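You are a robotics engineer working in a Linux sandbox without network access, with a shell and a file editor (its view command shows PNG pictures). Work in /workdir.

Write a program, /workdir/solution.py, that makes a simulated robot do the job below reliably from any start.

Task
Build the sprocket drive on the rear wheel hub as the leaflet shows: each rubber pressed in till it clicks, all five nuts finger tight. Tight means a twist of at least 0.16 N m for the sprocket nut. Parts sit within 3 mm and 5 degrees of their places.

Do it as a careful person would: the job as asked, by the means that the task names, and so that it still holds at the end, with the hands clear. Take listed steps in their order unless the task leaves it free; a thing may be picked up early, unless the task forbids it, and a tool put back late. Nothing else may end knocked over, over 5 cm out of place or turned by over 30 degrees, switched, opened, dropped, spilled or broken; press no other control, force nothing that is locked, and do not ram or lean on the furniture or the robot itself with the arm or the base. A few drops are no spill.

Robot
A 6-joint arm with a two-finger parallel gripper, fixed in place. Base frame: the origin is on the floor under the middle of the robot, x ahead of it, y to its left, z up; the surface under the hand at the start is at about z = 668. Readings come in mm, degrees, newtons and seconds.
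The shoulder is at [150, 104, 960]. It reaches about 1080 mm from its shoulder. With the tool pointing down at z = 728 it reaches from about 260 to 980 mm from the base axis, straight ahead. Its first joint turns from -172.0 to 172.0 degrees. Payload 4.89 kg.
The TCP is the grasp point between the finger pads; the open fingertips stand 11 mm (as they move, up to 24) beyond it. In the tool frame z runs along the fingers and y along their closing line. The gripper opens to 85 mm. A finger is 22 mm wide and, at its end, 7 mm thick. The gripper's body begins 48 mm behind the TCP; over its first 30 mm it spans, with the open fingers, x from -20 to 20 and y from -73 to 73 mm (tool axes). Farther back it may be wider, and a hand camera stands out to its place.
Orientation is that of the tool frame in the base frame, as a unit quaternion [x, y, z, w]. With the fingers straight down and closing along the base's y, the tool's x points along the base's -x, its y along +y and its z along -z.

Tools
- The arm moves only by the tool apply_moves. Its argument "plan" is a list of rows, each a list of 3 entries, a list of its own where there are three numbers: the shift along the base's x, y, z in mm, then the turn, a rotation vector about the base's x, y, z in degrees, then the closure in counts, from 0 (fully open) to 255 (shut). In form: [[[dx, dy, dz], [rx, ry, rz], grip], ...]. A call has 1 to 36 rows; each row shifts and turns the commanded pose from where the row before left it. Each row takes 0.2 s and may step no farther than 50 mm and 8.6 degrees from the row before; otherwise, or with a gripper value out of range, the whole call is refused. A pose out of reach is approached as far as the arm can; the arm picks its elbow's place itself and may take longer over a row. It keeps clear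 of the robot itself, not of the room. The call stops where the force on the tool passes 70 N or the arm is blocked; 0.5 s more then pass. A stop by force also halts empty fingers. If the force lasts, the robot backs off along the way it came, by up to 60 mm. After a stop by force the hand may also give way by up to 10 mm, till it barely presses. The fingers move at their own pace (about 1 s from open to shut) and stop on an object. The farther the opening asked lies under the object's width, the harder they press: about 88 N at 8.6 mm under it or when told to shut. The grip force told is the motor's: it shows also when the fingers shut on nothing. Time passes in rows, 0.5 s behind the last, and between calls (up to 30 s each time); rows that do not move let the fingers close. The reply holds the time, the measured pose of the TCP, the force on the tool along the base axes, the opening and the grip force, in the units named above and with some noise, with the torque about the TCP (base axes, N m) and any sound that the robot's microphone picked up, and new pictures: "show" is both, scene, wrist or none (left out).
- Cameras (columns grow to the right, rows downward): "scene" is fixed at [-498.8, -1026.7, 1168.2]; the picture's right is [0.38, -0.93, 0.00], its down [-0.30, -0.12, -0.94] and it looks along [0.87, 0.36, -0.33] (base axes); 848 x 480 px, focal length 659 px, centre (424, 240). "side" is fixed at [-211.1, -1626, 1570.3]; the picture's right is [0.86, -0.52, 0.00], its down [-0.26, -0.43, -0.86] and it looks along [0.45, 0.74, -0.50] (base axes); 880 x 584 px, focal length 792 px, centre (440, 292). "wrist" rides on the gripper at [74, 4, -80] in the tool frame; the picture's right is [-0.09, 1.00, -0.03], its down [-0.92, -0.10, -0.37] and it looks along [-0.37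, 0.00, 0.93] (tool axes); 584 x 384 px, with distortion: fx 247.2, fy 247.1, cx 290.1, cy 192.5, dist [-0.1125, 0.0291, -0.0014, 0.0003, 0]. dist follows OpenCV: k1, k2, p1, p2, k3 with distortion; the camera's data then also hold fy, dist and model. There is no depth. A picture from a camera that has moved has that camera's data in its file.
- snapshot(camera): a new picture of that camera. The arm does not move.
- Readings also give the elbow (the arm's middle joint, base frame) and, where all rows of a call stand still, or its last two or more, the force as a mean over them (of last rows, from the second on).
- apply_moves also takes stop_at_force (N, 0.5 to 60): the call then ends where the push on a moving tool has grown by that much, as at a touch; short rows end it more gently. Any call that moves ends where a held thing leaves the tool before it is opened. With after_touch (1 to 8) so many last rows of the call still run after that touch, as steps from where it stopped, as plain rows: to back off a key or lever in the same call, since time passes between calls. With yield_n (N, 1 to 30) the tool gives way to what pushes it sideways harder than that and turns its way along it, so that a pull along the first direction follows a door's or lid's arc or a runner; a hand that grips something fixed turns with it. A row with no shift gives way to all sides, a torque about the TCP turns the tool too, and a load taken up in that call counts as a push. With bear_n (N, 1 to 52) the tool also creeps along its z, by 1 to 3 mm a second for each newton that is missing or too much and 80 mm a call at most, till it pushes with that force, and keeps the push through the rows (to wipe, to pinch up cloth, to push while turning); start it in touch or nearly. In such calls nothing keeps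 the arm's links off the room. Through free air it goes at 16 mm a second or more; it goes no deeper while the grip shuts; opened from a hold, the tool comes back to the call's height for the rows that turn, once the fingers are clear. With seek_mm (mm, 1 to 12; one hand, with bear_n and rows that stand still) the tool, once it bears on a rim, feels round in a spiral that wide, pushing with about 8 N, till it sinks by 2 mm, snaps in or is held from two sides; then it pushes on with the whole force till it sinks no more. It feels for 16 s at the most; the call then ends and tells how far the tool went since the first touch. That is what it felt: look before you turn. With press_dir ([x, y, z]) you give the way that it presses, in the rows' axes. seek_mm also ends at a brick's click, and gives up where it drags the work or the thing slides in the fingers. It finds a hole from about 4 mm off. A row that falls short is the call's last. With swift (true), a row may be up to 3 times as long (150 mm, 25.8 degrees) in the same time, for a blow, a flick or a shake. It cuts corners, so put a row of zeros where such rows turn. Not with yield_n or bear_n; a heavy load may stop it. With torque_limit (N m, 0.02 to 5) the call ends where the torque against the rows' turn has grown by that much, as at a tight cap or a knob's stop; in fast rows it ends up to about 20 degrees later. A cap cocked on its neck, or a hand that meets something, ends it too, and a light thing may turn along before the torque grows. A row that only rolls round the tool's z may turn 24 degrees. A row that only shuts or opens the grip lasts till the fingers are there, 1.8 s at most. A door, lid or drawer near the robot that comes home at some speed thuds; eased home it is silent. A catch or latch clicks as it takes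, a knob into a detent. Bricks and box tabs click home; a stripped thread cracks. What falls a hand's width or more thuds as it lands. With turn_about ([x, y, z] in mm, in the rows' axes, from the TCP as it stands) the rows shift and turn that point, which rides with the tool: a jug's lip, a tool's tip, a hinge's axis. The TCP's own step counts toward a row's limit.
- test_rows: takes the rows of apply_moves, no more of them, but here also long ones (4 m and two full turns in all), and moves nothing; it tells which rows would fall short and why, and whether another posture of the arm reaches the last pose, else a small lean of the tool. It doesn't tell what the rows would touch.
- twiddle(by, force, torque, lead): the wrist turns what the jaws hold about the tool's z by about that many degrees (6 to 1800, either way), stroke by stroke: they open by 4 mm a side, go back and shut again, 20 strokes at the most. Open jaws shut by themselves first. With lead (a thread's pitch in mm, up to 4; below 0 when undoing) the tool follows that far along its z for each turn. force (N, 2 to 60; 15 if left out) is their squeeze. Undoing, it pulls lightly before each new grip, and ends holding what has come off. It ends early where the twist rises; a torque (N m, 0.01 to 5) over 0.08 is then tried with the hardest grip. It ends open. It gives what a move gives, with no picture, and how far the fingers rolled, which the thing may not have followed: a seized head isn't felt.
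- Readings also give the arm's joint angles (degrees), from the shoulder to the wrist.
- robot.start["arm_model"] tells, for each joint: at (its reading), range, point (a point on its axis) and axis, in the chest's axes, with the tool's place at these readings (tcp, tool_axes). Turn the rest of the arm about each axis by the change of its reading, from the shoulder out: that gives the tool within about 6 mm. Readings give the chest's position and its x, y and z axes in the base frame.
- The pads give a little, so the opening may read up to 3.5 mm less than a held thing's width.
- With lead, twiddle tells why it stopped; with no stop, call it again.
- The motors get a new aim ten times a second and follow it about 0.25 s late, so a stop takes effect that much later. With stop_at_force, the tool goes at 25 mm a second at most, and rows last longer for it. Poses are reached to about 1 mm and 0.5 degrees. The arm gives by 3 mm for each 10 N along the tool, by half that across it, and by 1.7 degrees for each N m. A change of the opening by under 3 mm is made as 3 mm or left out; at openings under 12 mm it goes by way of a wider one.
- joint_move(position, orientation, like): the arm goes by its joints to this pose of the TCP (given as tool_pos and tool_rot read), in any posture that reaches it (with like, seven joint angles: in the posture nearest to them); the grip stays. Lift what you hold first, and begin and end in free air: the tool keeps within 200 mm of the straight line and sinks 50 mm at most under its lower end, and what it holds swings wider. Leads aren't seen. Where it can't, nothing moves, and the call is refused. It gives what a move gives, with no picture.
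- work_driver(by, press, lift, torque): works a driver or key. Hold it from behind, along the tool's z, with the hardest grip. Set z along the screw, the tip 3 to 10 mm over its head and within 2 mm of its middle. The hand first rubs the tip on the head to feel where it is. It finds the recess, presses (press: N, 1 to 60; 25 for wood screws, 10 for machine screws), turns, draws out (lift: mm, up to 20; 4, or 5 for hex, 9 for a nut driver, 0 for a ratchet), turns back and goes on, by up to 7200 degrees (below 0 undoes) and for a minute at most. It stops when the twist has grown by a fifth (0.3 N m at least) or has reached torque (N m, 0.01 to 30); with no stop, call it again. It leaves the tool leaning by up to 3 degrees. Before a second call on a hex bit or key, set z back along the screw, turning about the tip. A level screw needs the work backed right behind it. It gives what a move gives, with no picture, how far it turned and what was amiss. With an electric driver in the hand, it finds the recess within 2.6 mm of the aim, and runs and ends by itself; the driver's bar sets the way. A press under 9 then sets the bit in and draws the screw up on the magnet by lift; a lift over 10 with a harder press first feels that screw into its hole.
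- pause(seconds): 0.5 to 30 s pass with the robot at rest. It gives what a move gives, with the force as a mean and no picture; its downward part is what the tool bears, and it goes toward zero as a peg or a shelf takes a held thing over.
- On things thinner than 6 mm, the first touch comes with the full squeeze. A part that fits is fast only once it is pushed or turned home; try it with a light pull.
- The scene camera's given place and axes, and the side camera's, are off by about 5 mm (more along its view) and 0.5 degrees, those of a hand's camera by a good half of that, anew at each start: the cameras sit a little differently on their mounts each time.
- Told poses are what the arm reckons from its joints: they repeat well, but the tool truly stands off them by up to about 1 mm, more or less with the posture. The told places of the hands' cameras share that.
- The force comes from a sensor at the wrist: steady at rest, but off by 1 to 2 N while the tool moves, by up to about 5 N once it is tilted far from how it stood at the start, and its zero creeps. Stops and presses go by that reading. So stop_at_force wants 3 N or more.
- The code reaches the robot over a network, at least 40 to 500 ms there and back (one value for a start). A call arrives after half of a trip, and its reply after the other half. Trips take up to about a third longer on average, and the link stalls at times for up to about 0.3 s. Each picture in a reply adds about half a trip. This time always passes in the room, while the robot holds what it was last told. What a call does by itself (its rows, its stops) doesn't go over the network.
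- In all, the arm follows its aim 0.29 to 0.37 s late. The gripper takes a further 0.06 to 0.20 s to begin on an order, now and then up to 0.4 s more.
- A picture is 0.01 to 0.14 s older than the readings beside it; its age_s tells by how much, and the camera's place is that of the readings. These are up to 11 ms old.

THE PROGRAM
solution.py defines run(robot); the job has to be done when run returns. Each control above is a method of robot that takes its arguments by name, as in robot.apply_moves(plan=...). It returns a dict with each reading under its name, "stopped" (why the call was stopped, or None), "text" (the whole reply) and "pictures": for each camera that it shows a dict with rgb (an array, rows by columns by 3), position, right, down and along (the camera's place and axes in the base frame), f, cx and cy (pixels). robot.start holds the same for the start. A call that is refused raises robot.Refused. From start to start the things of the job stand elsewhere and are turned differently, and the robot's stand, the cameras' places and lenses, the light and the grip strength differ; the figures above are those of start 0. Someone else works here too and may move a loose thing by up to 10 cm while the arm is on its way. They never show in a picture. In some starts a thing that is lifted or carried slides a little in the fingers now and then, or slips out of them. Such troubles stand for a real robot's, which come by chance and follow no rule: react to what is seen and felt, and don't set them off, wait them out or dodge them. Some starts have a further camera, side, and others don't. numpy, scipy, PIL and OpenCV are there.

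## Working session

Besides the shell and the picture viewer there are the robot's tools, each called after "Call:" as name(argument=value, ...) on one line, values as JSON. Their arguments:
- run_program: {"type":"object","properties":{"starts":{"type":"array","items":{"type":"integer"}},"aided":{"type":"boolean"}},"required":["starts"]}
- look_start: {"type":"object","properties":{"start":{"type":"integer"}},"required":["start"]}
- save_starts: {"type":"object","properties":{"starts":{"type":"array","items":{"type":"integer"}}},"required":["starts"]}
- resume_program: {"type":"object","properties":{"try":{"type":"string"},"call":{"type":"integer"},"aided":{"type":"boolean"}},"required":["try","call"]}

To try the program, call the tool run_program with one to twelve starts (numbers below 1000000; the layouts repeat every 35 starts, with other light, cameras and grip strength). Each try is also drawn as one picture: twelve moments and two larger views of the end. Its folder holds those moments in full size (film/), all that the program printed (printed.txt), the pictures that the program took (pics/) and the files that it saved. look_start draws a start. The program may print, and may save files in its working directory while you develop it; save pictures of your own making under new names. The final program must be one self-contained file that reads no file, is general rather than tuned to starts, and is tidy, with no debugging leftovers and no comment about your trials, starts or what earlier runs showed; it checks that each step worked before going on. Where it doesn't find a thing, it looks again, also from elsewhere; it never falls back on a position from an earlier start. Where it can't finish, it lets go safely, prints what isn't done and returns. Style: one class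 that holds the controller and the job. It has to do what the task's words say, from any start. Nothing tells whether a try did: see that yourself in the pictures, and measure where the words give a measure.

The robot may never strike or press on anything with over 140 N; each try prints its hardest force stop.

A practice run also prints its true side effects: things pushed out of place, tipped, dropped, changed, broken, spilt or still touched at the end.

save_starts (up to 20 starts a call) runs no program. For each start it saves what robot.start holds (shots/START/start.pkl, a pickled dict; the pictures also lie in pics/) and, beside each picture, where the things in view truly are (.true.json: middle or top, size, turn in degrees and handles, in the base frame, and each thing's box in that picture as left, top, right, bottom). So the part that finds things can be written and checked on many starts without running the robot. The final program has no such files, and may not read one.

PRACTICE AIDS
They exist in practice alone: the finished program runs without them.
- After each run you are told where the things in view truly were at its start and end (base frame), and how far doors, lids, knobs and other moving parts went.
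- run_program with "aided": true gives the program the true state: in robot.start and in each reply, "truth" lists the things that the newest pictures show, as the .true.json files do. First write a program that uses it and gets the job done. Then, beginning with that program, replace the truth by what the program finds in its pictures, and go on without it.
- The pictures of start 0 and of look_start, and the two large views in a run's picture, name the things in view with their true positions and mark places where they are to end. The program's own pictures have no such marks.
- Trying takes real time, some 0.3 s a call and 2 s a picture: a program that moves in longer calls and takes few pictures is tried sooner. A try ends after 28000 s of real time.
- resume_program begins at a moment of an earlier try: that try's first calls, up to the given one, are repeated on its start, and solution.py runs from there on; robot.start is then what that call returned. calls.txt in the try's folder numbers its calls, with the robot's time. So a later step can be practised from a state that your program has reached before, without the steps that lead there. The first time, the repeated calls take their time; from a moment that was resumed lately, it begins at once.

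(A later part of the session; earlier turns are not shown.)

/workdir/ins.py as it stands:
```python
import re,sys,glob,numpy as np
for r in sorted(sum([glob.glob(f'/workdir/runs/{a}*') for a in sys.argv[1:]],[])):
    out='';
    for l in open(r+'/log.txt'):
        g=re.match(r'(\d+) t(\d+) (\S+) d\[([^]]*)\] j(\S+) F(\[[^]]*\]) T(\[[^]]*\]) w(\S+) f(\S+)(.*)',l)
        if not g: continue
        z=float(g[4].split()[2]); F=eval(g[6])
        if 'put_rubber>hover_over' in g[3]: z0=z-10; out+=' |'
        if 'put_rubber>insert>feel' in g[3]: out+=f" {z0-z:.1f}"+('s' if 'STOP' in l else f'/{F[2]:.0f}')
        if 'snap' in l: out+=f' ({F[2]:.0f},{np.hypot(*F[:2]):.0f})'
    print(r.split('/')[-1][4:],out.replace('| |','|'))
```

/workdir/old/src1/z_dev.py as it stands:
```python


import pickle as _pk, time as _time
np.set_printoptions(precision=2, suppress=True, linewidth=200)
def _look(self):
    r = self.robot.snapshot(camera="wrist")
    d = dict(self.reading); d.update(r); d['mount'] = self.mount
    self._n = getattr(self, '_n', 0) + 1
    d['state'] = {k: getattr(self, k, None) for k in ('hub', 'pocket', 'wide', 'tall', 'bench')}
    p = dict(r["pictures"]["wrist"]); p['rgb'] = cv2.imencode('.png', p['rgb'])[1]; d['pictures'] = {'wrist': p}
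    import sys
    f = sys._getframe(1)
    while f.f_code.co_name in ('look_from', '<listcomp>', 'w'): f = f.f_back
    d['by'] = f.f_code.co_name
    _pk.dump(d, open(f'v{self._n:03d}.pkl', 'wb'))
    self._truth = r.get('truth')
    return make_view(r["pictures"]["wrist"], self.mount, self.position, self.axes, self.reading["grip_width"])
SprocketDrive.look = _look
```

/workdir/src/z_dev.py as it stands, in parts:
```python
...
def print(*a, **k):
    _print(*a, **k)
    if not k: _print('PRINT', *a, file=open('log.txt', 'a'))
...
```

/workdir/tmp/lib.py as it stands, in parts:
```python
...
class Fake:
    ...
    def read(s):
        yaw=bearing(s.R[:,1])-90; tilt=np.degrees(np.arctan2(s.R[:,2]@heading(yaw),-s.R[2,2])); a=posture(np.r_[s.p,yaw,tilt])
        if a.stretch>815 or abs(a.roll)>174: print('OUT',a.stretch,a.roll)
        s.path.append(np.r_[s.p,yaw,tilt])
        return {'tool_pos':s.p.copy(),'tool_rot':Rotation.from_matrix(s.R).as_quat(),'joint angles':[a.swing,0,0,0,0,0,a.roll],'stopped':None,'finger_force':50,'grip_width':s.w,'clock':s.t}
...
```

```bash
cd /workdir && cat tmp/t62.py; python3 tmp/t62.py 017_start6 2>&1 | tail -30; ls runs/017_start6 | head; cat tmp/t61.py
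```

```text
import glob,pickle,numpy as np,os
for p in sorted(glob.glob('/workdir/runs/01[79]_*')+glob.glob('/workdir/runs/02[01]*')):
    H={}
    for f in sorted(glob.glob(p+'/v*.pkl'))[50:]:
        d=pickle.load(open(f,'rb')); hub=d['state']['hub']
        for t in d.get('truth') or []:
            c=np.array(t['centre'])-hub
            if t['name']=='sprocket nut' and np.hypot(*c[:2])<70 and 20<c[2]<33*d['state']['tall']:
                k=int(round((np.degrees(np.arctan2(c[1],c[0]))-d['state']['pocket']-36)/72))%5
                L=H.setdefault(k,[])
                if not L or abs(L[-1][1]-t['yaw'])>1.5: L.append((round(d['clock']),t['yaw']))
    print(os.path.basename(p),*[' '.join(f'{a}:{b:.0f}' for a,b in L) for L in H.values()],sep=' | ')
017_start4
017_start6 | 1213:-121 1815:-72 | 1363:-6 1815:37 | 1512:-63 1815:10 | 1675:-19 1815:-16 | 1815:-127
017_start8 | 1115:-38 | 1284:75 | 1452:-103 | 1623:16 | 1793:-104
017_start9
019_start10 | 1686:19 1893:-47 1893:19 1902:-47 1902:19 1910:-47 1910:19 1916:-47 1916:19 1922:-47 1922:19 1928:-47 1928:19 | 1856:88 | 2116:35 | 2292:-29 | 2488:145
019_start12 | 1695:71 | 1861:-53 | 1906:125 2114:129 | 2325:-116 | 2505:-112
019_start13 | 1648:-47 | 1844:134 | 1906:48 2146:-164 | 2362:-108 | 2834:-136
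019_start4 | 1641:20 | 1769:-107 1975:16 | 2148:-41 | 2352:-165 | 2525:-45
020_start119 | 834:-93 | 976:-157 | 1126:24 | 1284:21 | 1426:-100
020_start120 | 965:-123 | 1148:-10 | 1340:-6 | 1534:170 | 1801:107
020_start121
020_start122 | 1294:79 | 1452:-104 | 1607:-55 | 1828:133 | 2376:139
020_start124
020_start125 | 934:3 | 1121:123 | 1290:117 | 1470:-118 | 1861:52
020_start126 | 1084:-129 | 1298:51 | 1490:-27 | 1645:-8 | 1814:-78
020_start127 | 841:-6 | 988:63 | 1125:-10 | 1292:60 | 1485:174
020_start128 | 2063:132 | 2198:126 | 2338:12 | 2490:-115 | 2653:127
021_start121 | 959:157 | 1120:-23 | 1285:-146 | 1456:-82 | 1611:-93
021_start124 | 895:2 | 1070:53 | 1214:-118 | 1358:115 | 1501:120
021_start130 | 751:48 | 917:45 | 1049:165 | 1183:-14 | 1345:161
021_start131 | 933:-135 | 1128:-82 | 1270:-139 | 1418:-77 | 1579:-143
021_start132 | 970:-142 | 1122:-28 | 1271:-147 | 1421:140 | 1570:150
021_start133 | 991:106 | 1154:41 | 1326:103 | 1504:165 | 1728:158
calls.txt
film
film.png
log.txt
map022.z
pics
printed.txt
solution.py
truth.pkl
v001.pkl
from lib import *
r='024_start163'; mp=sorted(glob.glob(f'/workdir/runs/{r}/map*.z'))[0].split('/')[-1][:-2]; J=JOB(r,mp); J.built=[]
P=J.seat('nut',J.hub+[-11.3,47,0]); ims=[]
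for n in range(93,109):
    d=D(f'/workdir/runs/{r}/v{n:03d}.pkl'); v=V(d); px=project(v,P[None])[0]; print(n,d['clock'],px.round())
    if -5<px[0]<590 and -5<px[1]<390:
        g=level_grid(P,22,0.15); im=gam(sample(v.rgb,project(v,g),cv2.INTER_CUBIC))[::-1].copy(); p=J.measure('nut',[v],P,4.)
        cv2.putText(im,f"{n} t{d['clock']:.0f} a{p.angle%60:.0f} q{p.quality:.2f}",(3,15),0,0.5,(255,0,0),1); ims.append(im)
mont(ims,6,'m.png',0.8)
```

```bash
cd /workdir && cat src/z_dev.py && cat src/e_motion.py
```

```text
import pickle as _pk, time as _time, sys as _sys, zlib as _zl
np.set_printoptions(precision=2, suppress=True, linewidth=200)
_NAMES={'sleeve':'distance sleeve','rubber':'cush rubber','nut':'sprocket nut','spacer':'wheel spacer','carrier':'sprocket carrier','sprocket':'rear sprocket'}
def _log(*a): print(*a, file=open('log.txt', 'a'))
def _state(self): return {k: getattr(self, k, None) for k in ('hub', 'pocket', 'wide', 'tall', 'bench', 'white', 'bench_tint', 'axle', 'built', 'ceiling')}
def _dump(self, name):
    open(name + '.z', 'wb').write(_zl.compress(_pk.dumps(dict(_state(self), bare=self.bare, towers=self.towers, origin=self.grid[len(self.grid) // 2, len(self.grid) // 2], hints=self.hints, loose=self.loose))))
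def _chain():
    f, names = _sys._getframe(2), []
    while f and f.f_code.co_name not in ('build', 'bring', 'attempt', 'run'):
        if f.f_code.co_name[0] not in '<_' and f.f_code.co_name not in ('send', 'look_from'): names.append(f.f_code.co_name)
        f = f.f_back
    return '>'.join(names[::-1])
class _Spy:
    def __init__(s, robot, job): s.r, s.job, s.n = robot, job, 0
    def __getattr__(s, k):
        a = getattr(s.r, k)
        if k in ('start', 'Refused', 'test_rows'): return a
        def _call(**kw):
            r = a(**kw); J = s.job; s.n += 1
            if k == 'snapshot':
                J._n = getattr(J, '_n', 0) + 1
                d = dict(J.reading); d.update(r); d['mount'] = J.mount.copy(); d['state'] = _state(J); d['held'] = J.held and dict(vars(J.held)); d['by'] = _chain()
                d['pictures'] = {c: dict(p, rgb=cv2.imencode('.png', p['rgb'])[1]) for c, p in r['pictures'].items()}
                _pk.dump(d, open(f'v{J._n:03d}.pkl', 'wb')); J._truth = r.get('truth')
                _log(f'   look v{J._n:03d}', d['by'])
                return r
            skip = ('stopped','text','clock','tool_pos','tool_rot','wrist_force','ft_torque','grip_width','finger_force','joint angles','elbow','chest position','chest axes','truth','pictures',"joints allow a turn about the tool's z of", 'mean force')
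            j = r['joint angles']
            _log(f"{s.n} t{r['clock']:.0f} {_chain()} d{np.array(r['tool_pos']) - getattr(J, 'hub', 0)} j{j[-1]} F{r['wrist_force']} T{r['ft_torque']} w{r['grip_width']} f{r['finger_force']}", ('STOP ' + r['stopped'][:90]) if r['stopped'] else '', {k: v for k, v in r.items() if k not in skip and not k.startswith('stop')} or '')
            return r
        return _call
def _wrap(name, after):
    old = getattr(SprocketDrive, name)
    def _w(self, *a, **k):
        out = old(self, *a, **k); after(self, out, *a); return out
    setattr(SprocketDrive, name, _w)
def _init(self, out, robot):
    self.robot = _Spy(robot, self); self._truth = None
    if 'truth' in robot.start: _pk.dump(robot.start['truth'], open('truth.pkl', 'wb'))
def _measured(self, p, kind, *a):
    L = [t for t in self._truth or [] if t['name'] == _NAMES[kind]]; s = ''
    if L:
        t = min(L, key=lambda t: apart(t['centre'], p.top)); s = f"err{p.top - UP * PARTS[kind].height * self.tall / 2 - t['centre']} yaw{t['yaw']} tilt{t.get('tilt')}"
    _log(f'   measure {kind} q{p.quality:.2f} d{p.top - self.hub} a{p.angle:.1f} lean{p.lean}', s)
_wrap('__init__', _init); _wrap('measure', _measured)
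_wrap('survey', lambda self, *a: (_dump(self, f'map{self._n:03d}'), _log('   survey', self.hub, self.wide, self.tall, self.bench, self.mount)))
_wrap('press', lambda self, out, *a: _log(f'   excess {out:.1f} clicked {self.clicked}'))
_print = print
def print(*a, **k):
    _print(*a, **k)
    if not k: _print('PRINT', *a, file=open('log.txt', 'a'))
_lying = spot_lying
def spot_lying(views, kind, *a):
    out = _lying(views, kind, *a); _log('   lying', kind, out); return out
_wrap('likeness', lambda self, out, p, *a: _log(f'   likeness {p.kind} {out:.2f}'))
_wrap('tighten', lambda self, out, nut, *a: _log(f'   tight reckon {nut.top[2] - self.seat("nut", nut.top)[2]:.2f}'))
class SprocketDrive:
    """The controller and the job. A step that goes wrong raises RuntimeError and is tried again."""

    def __init__(self, robot):
        self.robot = robot
        self.reading = robot.start
        self.opening = OPEN
        self.ceiling = self.position[2] + 20.0
        self.mount = np.zeros(6)    # the camera's error on its bracket: shift and turn
        self.relief = []            # for each gap, the heights that the hand has to stay over
        self.airway = None          # the heights to stay over on the way from place to place
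        self.loose = {}             # where the large parts lie on the bench
        self.hints = {}             # for each kind, places worth a closer look
        self.shift = 0.0            # how far aside the viewpoints are turned in a repeated search
        self.built = []             # top and radius of the hub and of each part on it
        self.failed = []            # poses in which a grasp went wrong
        self.missing = {kind: 5 if kind in ("rubber", "nut") else 1 for kind in PARTS}
        self.fallen = {}            # the kinds of which one may lie on its side: the way its top points
        self.strangers = None       # where other kits' rings lie that look like the sleeve
        self.held = None
        self.lost = {}              # for each kind, where one has last slipped out of the fingers
        self.stuck = None           # a part that has got only part of the way into its place
        self.clicked = False
        self.turned = []            # how far each nut was turned till it was tight

    # ------------------------------------------------------------ the arm

    @property
    def position(self):
        return np.array(self.reading["tool_pos"], float)

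    @property
    def axes(self):
        return Rotation.from_quat(self.reading["tool_rot"]).as_matrix()

    @property
    def push(self):
        return self.reading["wrist_force"][2]

    @property
    def twist(self):
        return self.reading["ft_torque"][2]

    @property
    def pose(self):
        """The hand's pose, its yaw counted so that no change of it crosses the last joint's end."""
        axes, joints = self.axes, self.reading["joint angles"]
        rough = joints[0] - joints[-1]
        yaw = rough + wrap(bearing(axes[:, 1]) - 90 - rough)
        tilt = np.degrees(np.arctan2(axes[:, 2] @ heading(yaw), -axes[2, 2]))
        return np.r_[self.position, yaw, tilt]

    def send(self, steps, swift=False, **limits):
        """Runs (shift, turn) steps with the present opening. Tells whether a limit ended them."""
        grip = int(round(np.interp(self.opening, WIDTHS, COUNTS)))
        rows = [[[float(v) for v in shift], [float(v) for v in spin], grip] for shift, spin in steps]
        for first in range(0, len(rows), 36):
            self.reading = self.robot.apply_moves(plan=rows[first:first + 36], swift=swift, **limits)
            self.clicked |= any(word in str(self.reading.get("heard")) for word in ("snap", "click"))
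            stop = self.reading["stopped"] or ""
            if self.held and ("left the tool" in stop or self.reading["finger_force"] < 3):
                kind, top, self.held = self.held.kind, self.position + self.axes @ self.held.top, None
                self.lost[kind], self.fallen[kind] = at_height(top, self.level(kind)), np.zeros(3)
                self.hints[kind].insert(0, self.lost[kind])
                raise RuntimeError(f"the {kind} slipped out of the fingers")
            if stop and not limits:
                raise RuntimeError(stop)
            if stop:
                return True
        return False

    def follow(self, poses, pace=40.0, rate=8.0, **limits):
        """Goes straight from pose to pose, by pace mm and rate degrees a row at most."""
        last, axes, steps = self.pose, self.axes, []
        for pose in poses:
            change = pose - last
            count = int(max(np.linalg.norm(change[:3]) / pace, np.linalg.norm(change[3:]) / rate)) + 1
            for between in np.linspace(last, pose, count + 1)[1:]:
                axes, before = attitude(*between[3:]), axes
                steps.append((change[:3] / count,
                              Rotation.from_matrix(axes @ before.T).as_rotvec(degrees=True)))
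            last = pose
        return self.send(steps + [STILL], swift=rate > 8.0, **limits)

    def settle(self, pose):
        """Goes to a pose nearby as exactly as the arm can."""
        self.follow([pose], pace=15.0)
        for _ in range(3):
            if apart(self.position, pose) < 0.35:
                break
            self.send([(0.5 * (pose[:3] - self.position), np.zeros(3)), STILL])

    def rise(self, by, aside=(0.0, 0.0)):
        """Raises the hand's aim, whether or not the hand is free to follow."""
        self.send([(at_height(aside, by) / 3, np.zeros(3))] * 3 + [STILL])

    def feel(self, depth, force, pace=1.0):
        """Goes down by depth (up, if below zero), or till the hand meets this force."""
        count = int(abs(depth) / pace) + 1
        return self.send([(-UP * depth / count, np.zeros(3))] * count + [STILL], stop_at_force=force)

    def grip(self, opening):
        self.opening = float(np.clip(opening, 0.0, OPEN))
        self.send([STILL, STILL])

    def look(self):
        picture = self.robot.snapshot(camera="wrist")["pictures"]["wrist"]
        return make_view(picture, self.mount, self.position, self.axes, self.reading["grip_width"])

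    # ------------------------------------------------------------ keeping clear of things

    def map_bench(self, views, centre, radius):
        """Enters what the views show. Round centre, what two of them see replaces older knowledge."""
        seen, bare = np.sum([bare_bench(v, self.grid, self.bench_tint, self.white) for v in views], 0)
        self.bare = (bare > 0) | (self.bare & ((seen < 2) | (apart(self.grid, centre) > radius)))
        self.was_bare |= self.bare

    def draw_relief(self, without=None):
        """Works out the heights to stay over, leaving out the part that is to be taken."""
        height = np.maximum(self.towers, 26.0 * self.tall) * ~self.bare
        solids = self.built + [(top, PARTS[kind].radius * self.wide) for kind, top in self.loose.items()
                               if not (without and without.kind == kind)]
        if without:
            height[apart(self.grid, without.top) < 1.12 * PARTS[without.kind].radius * self.wide + 8] = 0
        for top, radius in solids:
            height = np.maximum(height, (top[2] - self.bench) * (apart(self.grid, top) < radius + 1))
        self.relief = [cv2.dilate((height + gap * (height > 0)).astype(np.float32), disc(gap))
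                       for gap in GAPS]
        self.airway = np.maximum(self.relief[-1] + 8, np.float32(55.0 * self.tall))

    @property
    def solids(self):
        return [(*top[:2], self.bench, top[2], radius) for top, radius in self.built]

    def height_at(self, layer, points):
        return sample(layer, (points - self.grid[0, 0])[..., :2] / CELL, cv2.INTER_NEAREST)

    def body(self, opening):
        """Points on the hand and on what it holds (tool frame)."""
        return np.vstack([hand_points(opening)] + ([self.held.points] if self.held else []))

    def overlaps(self, pose, body, layers):
        """For each map of heights, by how much the arm would have to rise to stay over it."""
        points = np.vstack([pose[:3] + body @ attitude(*pose[3:]).T, arm_points(pose)])
        return [(self.bench + self.height_at(layer, points) - points[:, 2]).max() for layer in layers]

    def crowding(self, pose, body):
        """The cost of how near the arm comes to things at this pose."""
        depths = self.overlaps(pose, body, self.relief)
        return sum(cost * (1 + depth / 20) for cost, depth in zip(GAPS.values(), depths) if depth > 0)

    def lifted(self, pose, body):
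        """The pose, brought into reach and raised till it is well clear of everything."""
        for _ in range(40):
            pose = drawn_in(pose)
            rise = 0.0 if self.airway is None else self.overlaps(pose, body, [self.airway])[0]
            if rise < 0.1:
                break
            pose = raised(pose, min(rise, 15.0))
        return pose

    def travel(self, goal):
        """Goes up as far as is needed, round the robot's base, and down to the goal."""
        ends = np.array([self.pose, goal])
        body = np.vstack([self.body(self.opening), hand_points(self.reading["grip_width"])])
        count = int(max(apart(*ends) / 36, np.linalg.norm(ends[1, 3:] - ends[0, 3:]) / 7.5)) + 1
        ends[:, :2] = [(apart(end, ARM.root), bearing(end[:3] - ARM.root)) for end in ends]
        way = np.linspace(*ends, 3 * count + 1)
        way[:, :2] = (ARM.root + way[:, :1] * heading(way[:, 1]))[:, :2]
        for _ in range(2):
            way = np.array([self.lifted(pose, body) for pose in way])
            z = maximum_filter(way[:, 2], 5)
            way[:, 2] = np.minimum(np.maximum.accumulate(z), np.maximum.accumulate(z[::-1])[::-1])
        way = [drawn_in(pose) for pose in way[::3]]
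        self.follow([way[0], *way, way[-1], goal])

    def look_from(self, position, roll=0.0):
        """A picture from this place, or from as near to it as the arm can safely be."""
        self.travel(self.lifted(facing(drawn_in(facing(position))[:3], roll), self.body(self.opening)))
        return self.look()

    def look_inward(self, position, side):
        """A picture from this place, with the camera standing out towards the bearing side."""
        return self.look_from(position, np.clip(wrap(facing(position)[3] - side + 180), -160, 160))

    def free_spot(self, radius, near):
        """A place on the bench with room for a thing of this radius and for the hand round it."""
        def room(blocked):
            return cv2.distanceTransform((~blocked).astype(np.uint8), cv2.DIST_L2, 5) * CELL

        lacks = [radius + 45 - room(~self.bare), 130 - room(self.relief[0] > 60 * self.tall),
                 abs(apart(self.grid, ARM.root) - 600) - 180]
        cost = apart(self.grid, near) + 30 * np.maximum(lacks, 0).sum(0)
        return at_height(self.grid[np.unravel_index(cost.argmin(), cost.shape)], self.bench)
```

```bash
cd /workdir && python3 - <<'E'
import re,numpy as np
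A=open('runs/017_start6/log.txt').read().split('\n')
for m in A:
    g=re.match(r'(\d+) t(\d+) (\S+) d\[([^]]*)\] j(\S+) F(\[[^]]*\]) T(\[[^]]*\]) w(\S+) f(\S+)(.*)',m)
    if g and 1690<int(g[2])<1816: print(g[1],g[2],g[3][-14:],np.array(g[4].split(),float).round(1),'j',g[5],'F',g[6],'T',eval(g[7])[2],'w',g[8],'f',g[9],g[10][:60])
E
cat runs/017_start6/printed.txt | tail -5; cat runs/024_start163/printed.txt | tail; tail -3 runs/024_start163/calls.txt
```

```text
679 1691 k>seize>settle [-9.950e+01 -2.059e+02 -2.000e-01] j -133.7 F [0.8, 0.3, 0.5] T 0.0 w 28.9 f 0.1   
680 1697 ick>seize>feel [ -98.7 -205.8  -46.2] j -133.7 F [0.6, 0.2, 0.7] T 0.0 w 28.9 f 0.0   
681 1699 ick>seize>grip [ -98.7 -205.8  -46.1] j -133.7 F [0.7, 0.3, 0.3] T 0.0 w 16.8 f 41.7   
682 1702 >travel>follow [-14.6 -51.3  72.5] j -150.3 F [1.1, -0.3, 0.3] T 0.0 w 16.8 f 42.1   
684 1704 >settle>follow [-14.1 -50.3  66.1] j -150.2 F [0.8, 0.5, 0.7] T 0.01 w 16.8 f 41.5   
685 1705 >offers>settle [-13.2 -50.5  66.3] j -150.2 F [0.9, 0.4, 0.4] T 0.01 w 16.8 f 41.9   
686 1706 >offers>settle [-14.7 -51.2  66.4] j -150.3 F [0.9, 0.6, 0.2] T 0.01 w 16.8 f 41.8   
687 1708 >offers>settle [-13.3 -51.6  66. ] j -150.3 F [0.6, 0.7, -0.1] T 0.01 w 16.8 f 42.2   
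688 1710 start_nut>feel [-13.7 -51.2  60.5] j -150.3 F [0.7, -0.3, 0.8] T 0.01 w 16.8 f 41.6  STOP stopped in row 11: the force on the tool changed by as
689 1714 >stroke>follow [-13.1 -51.5  59. ] j 149.9 F [-0.3, -0.2, 3.4] T 0.01 w 16.8 f 41.9   
690 1716 start_nut>rise [-13.2 -50.5  60.7] j 149.7 F [0.7, 3.4, -6.6] T 0.0 w 16.8 f 41.0   
691 1718 start_nut>rise [-13.7 -51.1  59.9] j 149.5 F [0.6, 2.9, -2.2] T 0.0 w 16.8 f 41.8   
692 1719 tighten>grip [-13.8 -51.6  60.5] j 149.6 F [0.7, 0.6, -0.1] T -0.01 w 26.1 f 0.1   
693 1724 >stroke>follow [-13.  -50.2  59.9] j -150.2 F [1.2, 0.5, 0.0] T -0.01 w 26.1 f 0.1   
694 1725 tighten>grip [-13.7 -50.3  59.3] j -150.2 F [-1.9, -0.9, 0.1] T -0.02 w 16.8 f 41.5   
695 1729 >stroke>follow [-13.6 -50.7  58. ] j 150.1 F [-3.6, 1.4, 0.2] T 0.01 w 16.8 f 41.9   
696 1731 tighten>grip [-13.6 -50.6  58.1] j 150.2 F [0.6, 0.5, 0.5] T -0.01 w 26.1 f 0.1   
697 1735 >stroke>follow [-12.7 -50.2  58.1] j -150.6 F [0.9, 0.5, 0.4] T 0.01 w 26.1 f 0.1   
698 1737 tighten>grip [-13.4 -50.7  59.2] j -150.6 F [-1.4, -0.6, 0.5] T 0.0 w 16.8 f 41.7   
699 1741 >stroke>follow [-13.4 -50.9  58. ] j 150.0 F [-3.1, -0.6, 3.3] T 0.02 w 16.8 f 41.4   
700 1742 tighten>grip [-13.5 -50.8  58.1] j 150.2 F [0.4, 0.4, 0.6] T 0.0 w 26.1 f 0.1   
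701 1746 >stroke>follow [-12.  -50.2  55.6] j -150.6 F [0.5, 0.2, 0.5] T 0.0 w 26.1 f 0.1   
702 1748 tighten>grip [-13.2 -50.7  55.8] j -150.6 F [-2.3, -0.9, 0.4] T 0.01 w 16.8 f 41.8   
703 1752 >stroke>follow [-13.2 -50.7  54.7] j 149.9 F [-3.7, -0.9, 0.3] T 0.02 w 16.8 f 42.1   
704 1754 tighten>grip [-13.2 -50.6  54.7] j 150.1 F [0.7, 0.3, -0.2] T 0.0 w 26.1 f 0.1   
705 1758 >stroke>follow [-12.9 -49.8  56.3] j -150.7 F [0.8, 0.2, 0.2] T 0.0 w 26.1 f 0.1   
706 1760 tighten>grip [-13.3 -50.2  56.4] j -150.6 F [-1.6, -0.3, 0.3] T -0.01 w 16.8 f 41.2   
707 1764 >stroke>follow [-13.5 -51.   54.9] j 150.0 F [-3.1, -0.8, 3.2] T 0.0 w 16.8 f 42.2   
708 1766 tighten>grip [-13.6 -51.   54.9] j 150.2 F [0.4, 0.3, 0.4] T 0.01 w 26.1 f 0.0   
709 1770 >stroke>follow [-12.1 -49.9  53.9] j -150.9 F [0.7, 0.2, 0.2] T 0.0 w 26.1 f 0.0   
710 1772 tighten>grip [-13.4 -50.6  54.1] j -150.9 F [-1.9, -0.8, 0.2] T -0.01 w 16.8 f 41.5   
711 1780 >stroke>follow [-13.2 -51.   53.4] j 107.1 F [-3.3, -1.0, 0.2] T 0.01 w 16.8 f 42.1   
712 1782 >stroke>follow [-13.3 -50.7  53.3] j 149.8 F [-2.8, -1.6, 0.3] T 0.01 w 16.8 f 42.2   
713 1784 tighten>grip [-13.4 -50.7  53.2] j 149.9 F [0.7, 0.3, 0.4] T 0.0 w 26.1 f 0.0   
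714 1788 >stroke>follow [-12.3 -50.1  54.2] j -150.4 F [0.7, 0.2, 0.5] T -0.01 w 26.1 f 0.1   
715 1789 tighten>grip [-13.5 -50.7  53.9] j -150.3 F [-2.0, -0.7, 0.7] T 0.01 w 16.8 f 42.2   
716 1796 >stroke>follow [-13.1 -51.2  53.6] j 50.8 F [0.7, -0.2, 0.2] T -0.25 w 16.8 f 41.4  STOP stopped in row 30: the torque grew by the amount asked
717 1797 >stroke>follow [-14.3 -50.3  53.3] j 51.8 F [0.3, -2.2, 2.1] T 0.02 w 16.8 f 41.7   
718 1798 >stroke>follow [-14.4 -50.3  53.3] j 54.2 F [-3.7, -1.1, 4.0] T 0.33 w 17.2 f 41.3   
719 1800 >stroke>follow [-14.  -50.7  53. ] j 56.5 F [-7.1, -0.1, 6.2] T 0.33 w 17.2 f 41.8   
720 1801 >stroke>follow [-13.8 -50.7  52.4] j 58.6 F [-7.6, -1.7, 8.0] T 0.38 w 17.2 f 41.7   
721 1802 tighten>grip [-13.1 -50.9  51.7] j 58.5 F [0.8, 0.4, 0.7] T 0.0 w 26.1 f 0.0   
722 1804 >travel>follow [-11.4 -49.6  86.6] j 59.4 F [1.0, 0.3, 0.1] T -0.02 w 26.1 f 0.0   
723 1806 >travel>follow [-14.1 -50.9  75. ] j 58.8 F [0.9, 0.3, 0.1] T 0.0 w 0.0 f 32.1   
724 1808 >settle>follow [-14.1 -50.8  73.9] j 58.8 F [0.7, 0.3, 0.8] T 0.0 w 0.0 f 31.7   
725 1810 ome>press>feel [-13.8 -51.1  61.7] j 58.8 F [0.6, 0.8, 2.4] T 0.01 w 0.0 f 31.6  STOP stopped in row 10: the force on the tool changed by as
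726 1812 ome>press>rise [-14.1 -51.2  66.6] j 58.8 F [0.6, 0.5, 0.2] T -0.01 w 0.0 f 32.5   
727 1815 >travel>follow [-177.9   81.2   83.4] j 84.8 F [1.1, 0.4, 0.1] T 0.0 w 85.0 f 0.1   
DRILL turned rubber
Trying again: the rubber slipped out of the fingers.
DRILL turned nut
Trying again: the spacer slipped out of the fingers.
The sprocket drive is built.
The rubber is too high in its place.
Feeling for the rubber in its place: the rubber would not go into its place.
Trying again: the rubber slipped out of the fingers.
The rubber is not felt in its place.
Trying again: the nut slipped out of the fingers.
The sprocket drive is built.
869 2038.9 s apply_moves
870 2040.7 s apply_moves
871 2043.4 s apply_moves
```

```bash
cd /workdir/tmp && python3 t61.py | tr '\n' ';'
```

```text
93 1306.1 [446. 389.];94 1313.1 [ -66. -677.];95 1317.3 [-286. -545.];96 1341.2 [295. 329.];97 1454.5 [374. 381.];98 1461.5 [ 186. -746.];99 1465.6 [ 642. -695.];100 1484.8 [401. 261.];101 1599.0 [18. -6.];102 1606.0 [442. 333.];103 1610.9 [611. 401.];104 1634.5 [241. 277.];105 1752.8 [484. 404.];106 1759.7 [-147. -637.];107 1764.2 [ 138. -739.];108 1786.1 [569. 203.];# NOTES (working notes; not part of the solution)
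```

```bash
cd /workdir; python3 ins.py 026; cat src/g_grasp.py; grep -n TWIST src/a_head.py
```

```text
start160  | 10.1/8 (9,2) | 2.3s 10.7/5 (10,0) | 9.8/7 (17,1) | 9.5/10 (10,2) | 9.6/8 (19,4)
start163  | 9.4/10 (51,8) | 3.3s 3.4s 3.2s 2.9s 4.5/20 2.3s 4.5/21 3.0s 3.1/22 5.8s | 9.5/7 (52,9) | 2.7s 2.8s 2.6s 3.2s 8.7/12 (52,10) | 2.9s 3.2s 2.6s 2.3s 3.4/21 2.0s 4.1/20 2.3s 3.7s 4.3/18 | 11.6/4 (49,7) | 9.2/10 (48,11)
start174  | 11.0/4 (46,5) | 13.1/3 (36,3) | 12.8/1 (40,5) | 2.0s 3.0s 12.0/4 (33,3) | 12.8/2 (32,5)
start6  | 12.9/2 (24,6) | 11.8/7 (33,7) | 2.3s 13.8/1 (17,2) | 13.2/0 (25,4) | 11.1/4 (24,3)
    # ------------------------------------------------------------ taking and putting down

    def grasp_pose(self, part, yaw, tilt, aside=0.0):
        """The pose for a grip across a part's middle, or so far aside of it along the closing line."""
        size = PARTS[part.kind]
        foot = part.top[2] - size.height * self.tall
        tips = max(foot + size.grip * self.tall - 0.2 * abs(tilt), (self.bench if aside else foot) + 1.0)
        low = at_height(part.top + aside * heading(yaw + 90), tips)
        return pinch_pose(low, (part.top[2] - low[2]) / 2, yaw, tilt, size.width * self.wide)

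    def best_pose(self, poses, body, extra=lambda pose: 0.0, rise=45.0):
        """Of these poses, the one that is clearest of things and can be reached from above."""
        yaw = self.pose[3]
        poses = [pose for pose in poses if in_reach(pose) and in_reach(raised(pose, rise))]
        if not poses:
            raise RuntimeError("the place is out of reach")
        return min(poses, key=lambda p: self.crowding(p, body) + extra(p) + 0.01 * abs(p[3] - yaw))

    def suits(self, part, pose, tilts):
        """Whether a part taken in this pose can go straight to its place."""
        return pose[4] in tilts and (part.kind != "nut" or abs(wrap(pose[3] - part.angle - 30, 60)) < 5)

    def plan_grasp(self, part, tilts):
        """The best pose in which to take a part. The sprocket is taken by its wall."""
        def awkwardness(pose):
            eye = pose[:3] + 45 * UP + attitude(*pose[3:]) @ CAMERA
            poor_view = max(pose[4] - 23.0, 0.0) + 200.0 * hidden(part.top[None], eye, solids)[0]
            failures = sum(all(abs(pose - other) < (40, 40, 40, 35, 12)) for other in self.failed)
            regrasp = not self.suits(part, pose, tilts)
            return 0.4 * abs(pose[4]) + poor_view + 150.0 * failures + 35.0 * regrasp

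        solids = [(*solid[:4], solid[4] + 8) for solid in self.solids if solid[4] > 50]
        asides = 54.5 * self.wide * np.array([-1, 1] if part.kind == "sprocket" else [0])
        choices = product(part.angle + np.arange(-360, 360, 10), range(-45, 46, 5), asides)
        poses = [self.grasp_pose(part, *choice) for choice in choices]
        return self.best_pose(poses, hand_points(PARTS[part.kind].width * self.wide + 12), awkwardness)

    def hold(self, part, tilt):
        """Notes how a part, as just seen, sits in the hand, and the tilt at which it is upright."""
        size = PARTS[part.kind]
        half, axes = UP * size.height * self.tall / 2, attitude(self.pose[3], tilt)
        middle = (part.top - half - self.position) @ self.axes
        underside = np.vstack([circle(-half, share * size.radius * self.wide, count=24)[:, :3]
                               for share in (0.1, 0.4, 0.7, 1.0)])
        self.held = Record(kind=part.kind, angle=part.angle - self.pose[3], tilt=tilt,
                           top=middle + half @ axes, points=middle + underside @ axes)

    def carrying(self, foot, yaw):
        """The pose that has the middle of the held part's underside at foot."""
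        top = foot + UP * PARTS[self.held.kind].height * self.tall
        return np.r_[top - attitude(yaw, self.held.tilt) @ self.held.top, yaw, self.held.tilt]

    def seize(self, part, pose, tilt, spare=12.0):
        """Feels its way down to a pose and grips the part there."""
        size = PARTS[part.kind]
        width = size.width * self.wide
        self.opening = width + spare
        self.settle(np.r_[at_height(pose, self.position[2]), pose[3:]])
        if self.feel(self.position[2] - pose[2], 5.0, pace=2.0):
            if self.position[2] > pose[2] + 2.5 + 0.2 * abs(pose[4]):
                raise RuntimeError(f"the hand met something on its way down to the {part.kind}")
            self.follow([raised(self.pose, 1.5)])
        self.grip(width - 12)
        give = 8.0 if part.kind in ("rubber", "sprocket") else 3.5
        if self.reading["finger_force"] < 8 or not -give < self.reading["grip_width"] - width < 6:
            self.grip(width + 12)
            raise RuntimeError(f"the fingers did not close on the {part.kind}")
        part.top -= self.axes[:, 1] * ((pose[:3] - self.position) @ self.axes[:, 1])
        self.hold(part, tilt)
        self.hints[part.kind] = [place for place in self.hints[part.kind] if apart(place, part.top) > 15]
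        self.was_bare |= apart(self.grid, part.top) < size.radius * self.wide + 4
        self.loose.pop(part.kind, None)
        self.draw_relief(without=part)

    def pick(self, part, tilts):
        """Comes over a part, looks whether it is still there, and grips it."""
        self.draw_relief(without=part)
        pose = self.plan_grasp(part, tilts)
        self.draw_relief()
        self.opening = PARTS[part.kind].width * self.wide + 24
        self.failed.append(pose)
        self.travel(raised(pose, 45.0))
        if not self.stuck:
            before, part = part, self.measure(part.kind, [self.look()], part.top, 8.0)
            if part.quality < 0.45:
                raise RuntimeError(f"the {part.kind} is no longer where it was")
            pose[:3] += part.top - before.top
        self.seize(part, pose, pose[4], 22.0 if self.stuck and part.kind not in LARGE else 12.0)
        self.failed.pop()
        return self.suits(part, pose, tilts) and (part.kind in LARGE or not self.stuck)

    def lay_down(self, part):
        """Lays a part that stands on its head on its side, from where it can be stood up."""
        yaws = part.angle + 30 + np.arange(-360, 360, 60 if part.kind == "nut" else 20)
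        tilt = self.tip_over(part, [self.grasp_pose(part, *choice) for choice in product(yaws, TIPPING)])
        self.fallen[part.kind] = -np.sign(tilt) * heading(self.pose[3])

    def stand_up(self, part):
        """Stands a lying part up, on its foot if it is known which end that is."""
        size = PARTS[part.kind]
        low, depth = at_height(part.top, self.bench + 1.5), size.radius * self.wide - 1.5
        self.tip_over(part, [pinch_pose(low, depth, yaw, tilt, size.width * self.wide)
                             for yaw, tilt in product(part.angle + np.arange(-360, 360, 180), TIPPING)
                             if tilt * heading(yaw) @ self.fallen[part.kind] <= 0])
        self.fallen[part.kind] = np.zeros(3)

    def tip_over(self, part, poses):
        """Takes a part with the hand leaning one way and puts it down leaning the other way.

        Gives the first of the two tilts.
        """
        self.opening = PARTS[part.kind].width * self.wide + 12
        self.draw_relief(without=part)
        pose = self.best_pose(poses, hand_points(self.opening), lambda p: -5.0 * abs(TIPPING[p[4]] - p[4]))
        self.draw_relief()
        self.travel(raised(pose, 45.0))
        self.seize(part, pose, TIPPING[pose[4]])
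        self.put_down()
        return pose[4]

    def release(self):
        width, self.held = PARTS[self.held.kind].width * self.wide, None
        self.grip(width + 9)

    def put_down(self):
        """Stands the held part on a free spot within easy reach."""
        kind, self.stuck = self.held.kind, None
        spot = self.free_spot(PARTS[kind].radius * self.wide, self.position)
        poses = [self.carrying(spot + 15 * UP, yaw) for yaw in range(-300, 300, 15)]
        self.travel(self.best_pose(poses, self.body(self.reading["grip_width"] + 9)))
        self.feel(24.0, 5.0)
        self.release()
        self.hints[kind].insert(0, spot)
        self.bare &= apart(self.grid, spot) > PARTS[kind].radius * self.wide
        if kind in LARGE:
            self.loose[kind] = spot
        self.draw_relief()

    def take(self, kind, mouth, swing):
        """Takes a part so that the hand can bring it over mouth, and turn by swing each way there."""
        size = PARTS[kind]
        tips = mouth + UP * (size.grip * self.tall + HOVER + 4)
        yaw = facing(tips)[3]
        least = next((tilt for tilt in range(0, 30, 5)
                      if all(in_reach(pinch_pose(tips, 5.0, yaw + by, tilt, size.width * self.wide))
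                             for by in (-swing, swing))), 30)
        tilts = range(least or -35, 31, 5) if kind in LARGE else [least]
        for _ in range(4):
            part = self.stuck or self.locate(kind)
            self.hints[kind].insert(0, part.top)
            if part.inverted:
                self.lay_down(part)
            elif self.pick(part, tilts):
                return
            else:
                self.put_down()
        raise RuntimeError(f"no fitting grip on the {kind} was found")

    def hover_over(self, mouth, yaws):
        """Brings the held part over mouth and measures anew how it sits. Gives the hand's yaw."""
        poses = [self.carrying(mouth + HOVER * UP, yaw) for yaw in yaws]
        pose = self.best_pose(poses, hand_points(self.reading["grip_width"]), rise=0.0)
        self.travel(pose)
        kind, top = self.held.kind, self.position + self.axes @ self.held.top
        slack = dict(rise=3.0, lean=3.0) if kind in LARGE else {}
        part = self.measure(kind, [self.look()], top, 10.0, **slack)
        plain = part.quality > (0.3 if slack else 0.4)
        if (not plain or np.hypot(*part.lean) > 3) if slack else (plain and apart(part.top, top) > 2.8):
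            raise RuntimeError(f"the {kind} has shifted in the fingers")
        if plain and kind != "rubber":    # a rubber is squeezed out of round
            self.hold(part, pose[4])
        return pose[3]

    def offers(self, mouth, yaw):
        """Holds the part just over mouth, and each further time a little more shifted and turned."""
        shift, wiggle = {"rubber": (0.6, 2.1), "carrier": (0.2, 0.8)}.get(self.held.kind, (0.6, 0.4))
        for count in range(10):
            foot = mouth + shift * np.sqrt(count) * heading(137.5 * count) + 3 * UP
            self.settle(self.carrying(foot, yaw + wiggle * np.sqrt(count) * (-1) ** count))
            yield count

    def insert(self, mouth, yaw, depth):
        """Lowers the held part from mouth by depth and lets it go."""
        force = 18.0 if self.held.kind == "rubber" else 7.0
        for count in self.offers(mouth, yaw):
            self.feel(depth + 7, force + min(count, 5), pace=2.0)
            if self.carrying(mouth, yaw)[2] - self.position[2] > depth - min(8.0, 0.35 * depth):
                return self.release()
        raise RuntimeError(f"the {self.held.kind} would not go into its place")
33:TWIST = Record(least=0.19, enough=0.24, aim=0.31)    # for a finger-tight nut
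```

```bash
cd /workdir && for r in 026_start6 026_start160; do n=$(grep -n "carrier slipped" runs/$r/log.txt | head -1 | cut -d: -f1); sed -n "$((n-6)),$((n+1))p" runs/$r/log.txt | cut -c1-220; echo; done; grep -c "slipped" runs/02[0-6]*/printed.txt | grep -v ":0"
```

```text
   measure carrier q0.68 d[-113.24  208.33  -17.83] a6.3 lean[-0.  0.] err[ 0.67  0.56 -0.17] yaw-47.0 tilt0
294 t670 put_wheel>take>pick>seize>settle>follow d[-112.11  208.07   31.29] j85.3 F[0.3, 0.3, 0.1] T[-0.04, 0.05, 0.0] w49.9 f0.1  
295 t672 put_wheel>take>pick>seize>settle d[-113.31  208.47   31.19] j85.3 F[0.9, 0.2, 0.2] T[-0.03, 0.11, 0.0] w49.9 f0.1  
296 t677 put_wheel>take>pick>seize>feel d[-113.01  208.27  -14.61] j85.3 F[0.5, 0.5, 0.4] T[-0.08, 0.08, 0.0] w49.9 f0.0  
297 t679 put_wheel>take>pick>seize>grip d[-112.91  208.67  -15.91] j85.3 F[-0.1, 0.7, 0.4] T[-0.07, -0.09, -0.01] w38.6 f41.6  
298 t680 put_wheel>hover_over>travel>follow d[-95.91 185.67  43.19] j79.8 F[0.2, 0.5, 0.4] T[-0.07, 0.0, -0.01] w26.9 f0.1 STOP stopped in row 4: the held thing left the tool; the commanded pose is now the measured one 
PRINT Trying again: the carrier slipped out of the fingers.
299 t683 put_wheel>take>locate>visit>look_round>travel>follow d[-95.91 185.27 122.49] j84.9 F[0.2, 0.6, -0.1] T[-0.08, 0.02, 0.0] w84.6 f0.0  

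   look v064 put_wheel>take>pick>look
   measure carrier q0.69 d[-13.79 222.18 -14.57] a30.1 lean[ 0. -0.] err[-0.71 -0.75  0.59] yaw-96.0 tilt0
245 t521 put_wheel>take>pick>seize>settle>follow d[-13.88 222.13  36.52] j-81.6 F[0.3, -0.5, 1.7] T[0.08, 0.04, 0.03] w50.8 f0.1  
246 t526 put_wheel>take>pick>seize>feel d[-14.18 222.13  -9.78] j-81.6 F[0.6, -0.8, 1.4] T[0.11, 0.09, 0.04] w50.8 f0.1  
247 t528 put_wheel>take>pick>seize>grip d[-13.98 222.03  -9.78] j-81.6 F[0.0, -0.7, 1.7] T[0.06, -0.1, 0.03] w38.0 f46.6  
248 t530 put_wheel>hover_over>travel>follow d[ -0.68 144.23 109.32] j-88.8 F[0.6, -0.3, 0.9] T[0.03, 0.08, 0.02] w26.8 f0.1 STOP stopped in row 8: the held thing left the tool; the commanded pose is now the measured one 
PRINT Trying again: the carrier slipped out of the fingers.
249 t539 put_wheel>take>locate>visit>look_round>look_inward>travel>follow d[ -0.68 143.73 126.72] j123.3 F[0.2, -0.1, 0.8] T[0.0, 0.03, 0.04] w85.2 f0.0  

runs/020_start125/printed.txt:1
runs/020_start126/printed.txt:3
runs/020_start128/printed.txt:3
runs/024_start163/printed.txt:2
runs/026_start160/printed.txt:1
runs/026_start163/printed.txt:1
runs/026_start6/printed.txt:1
```

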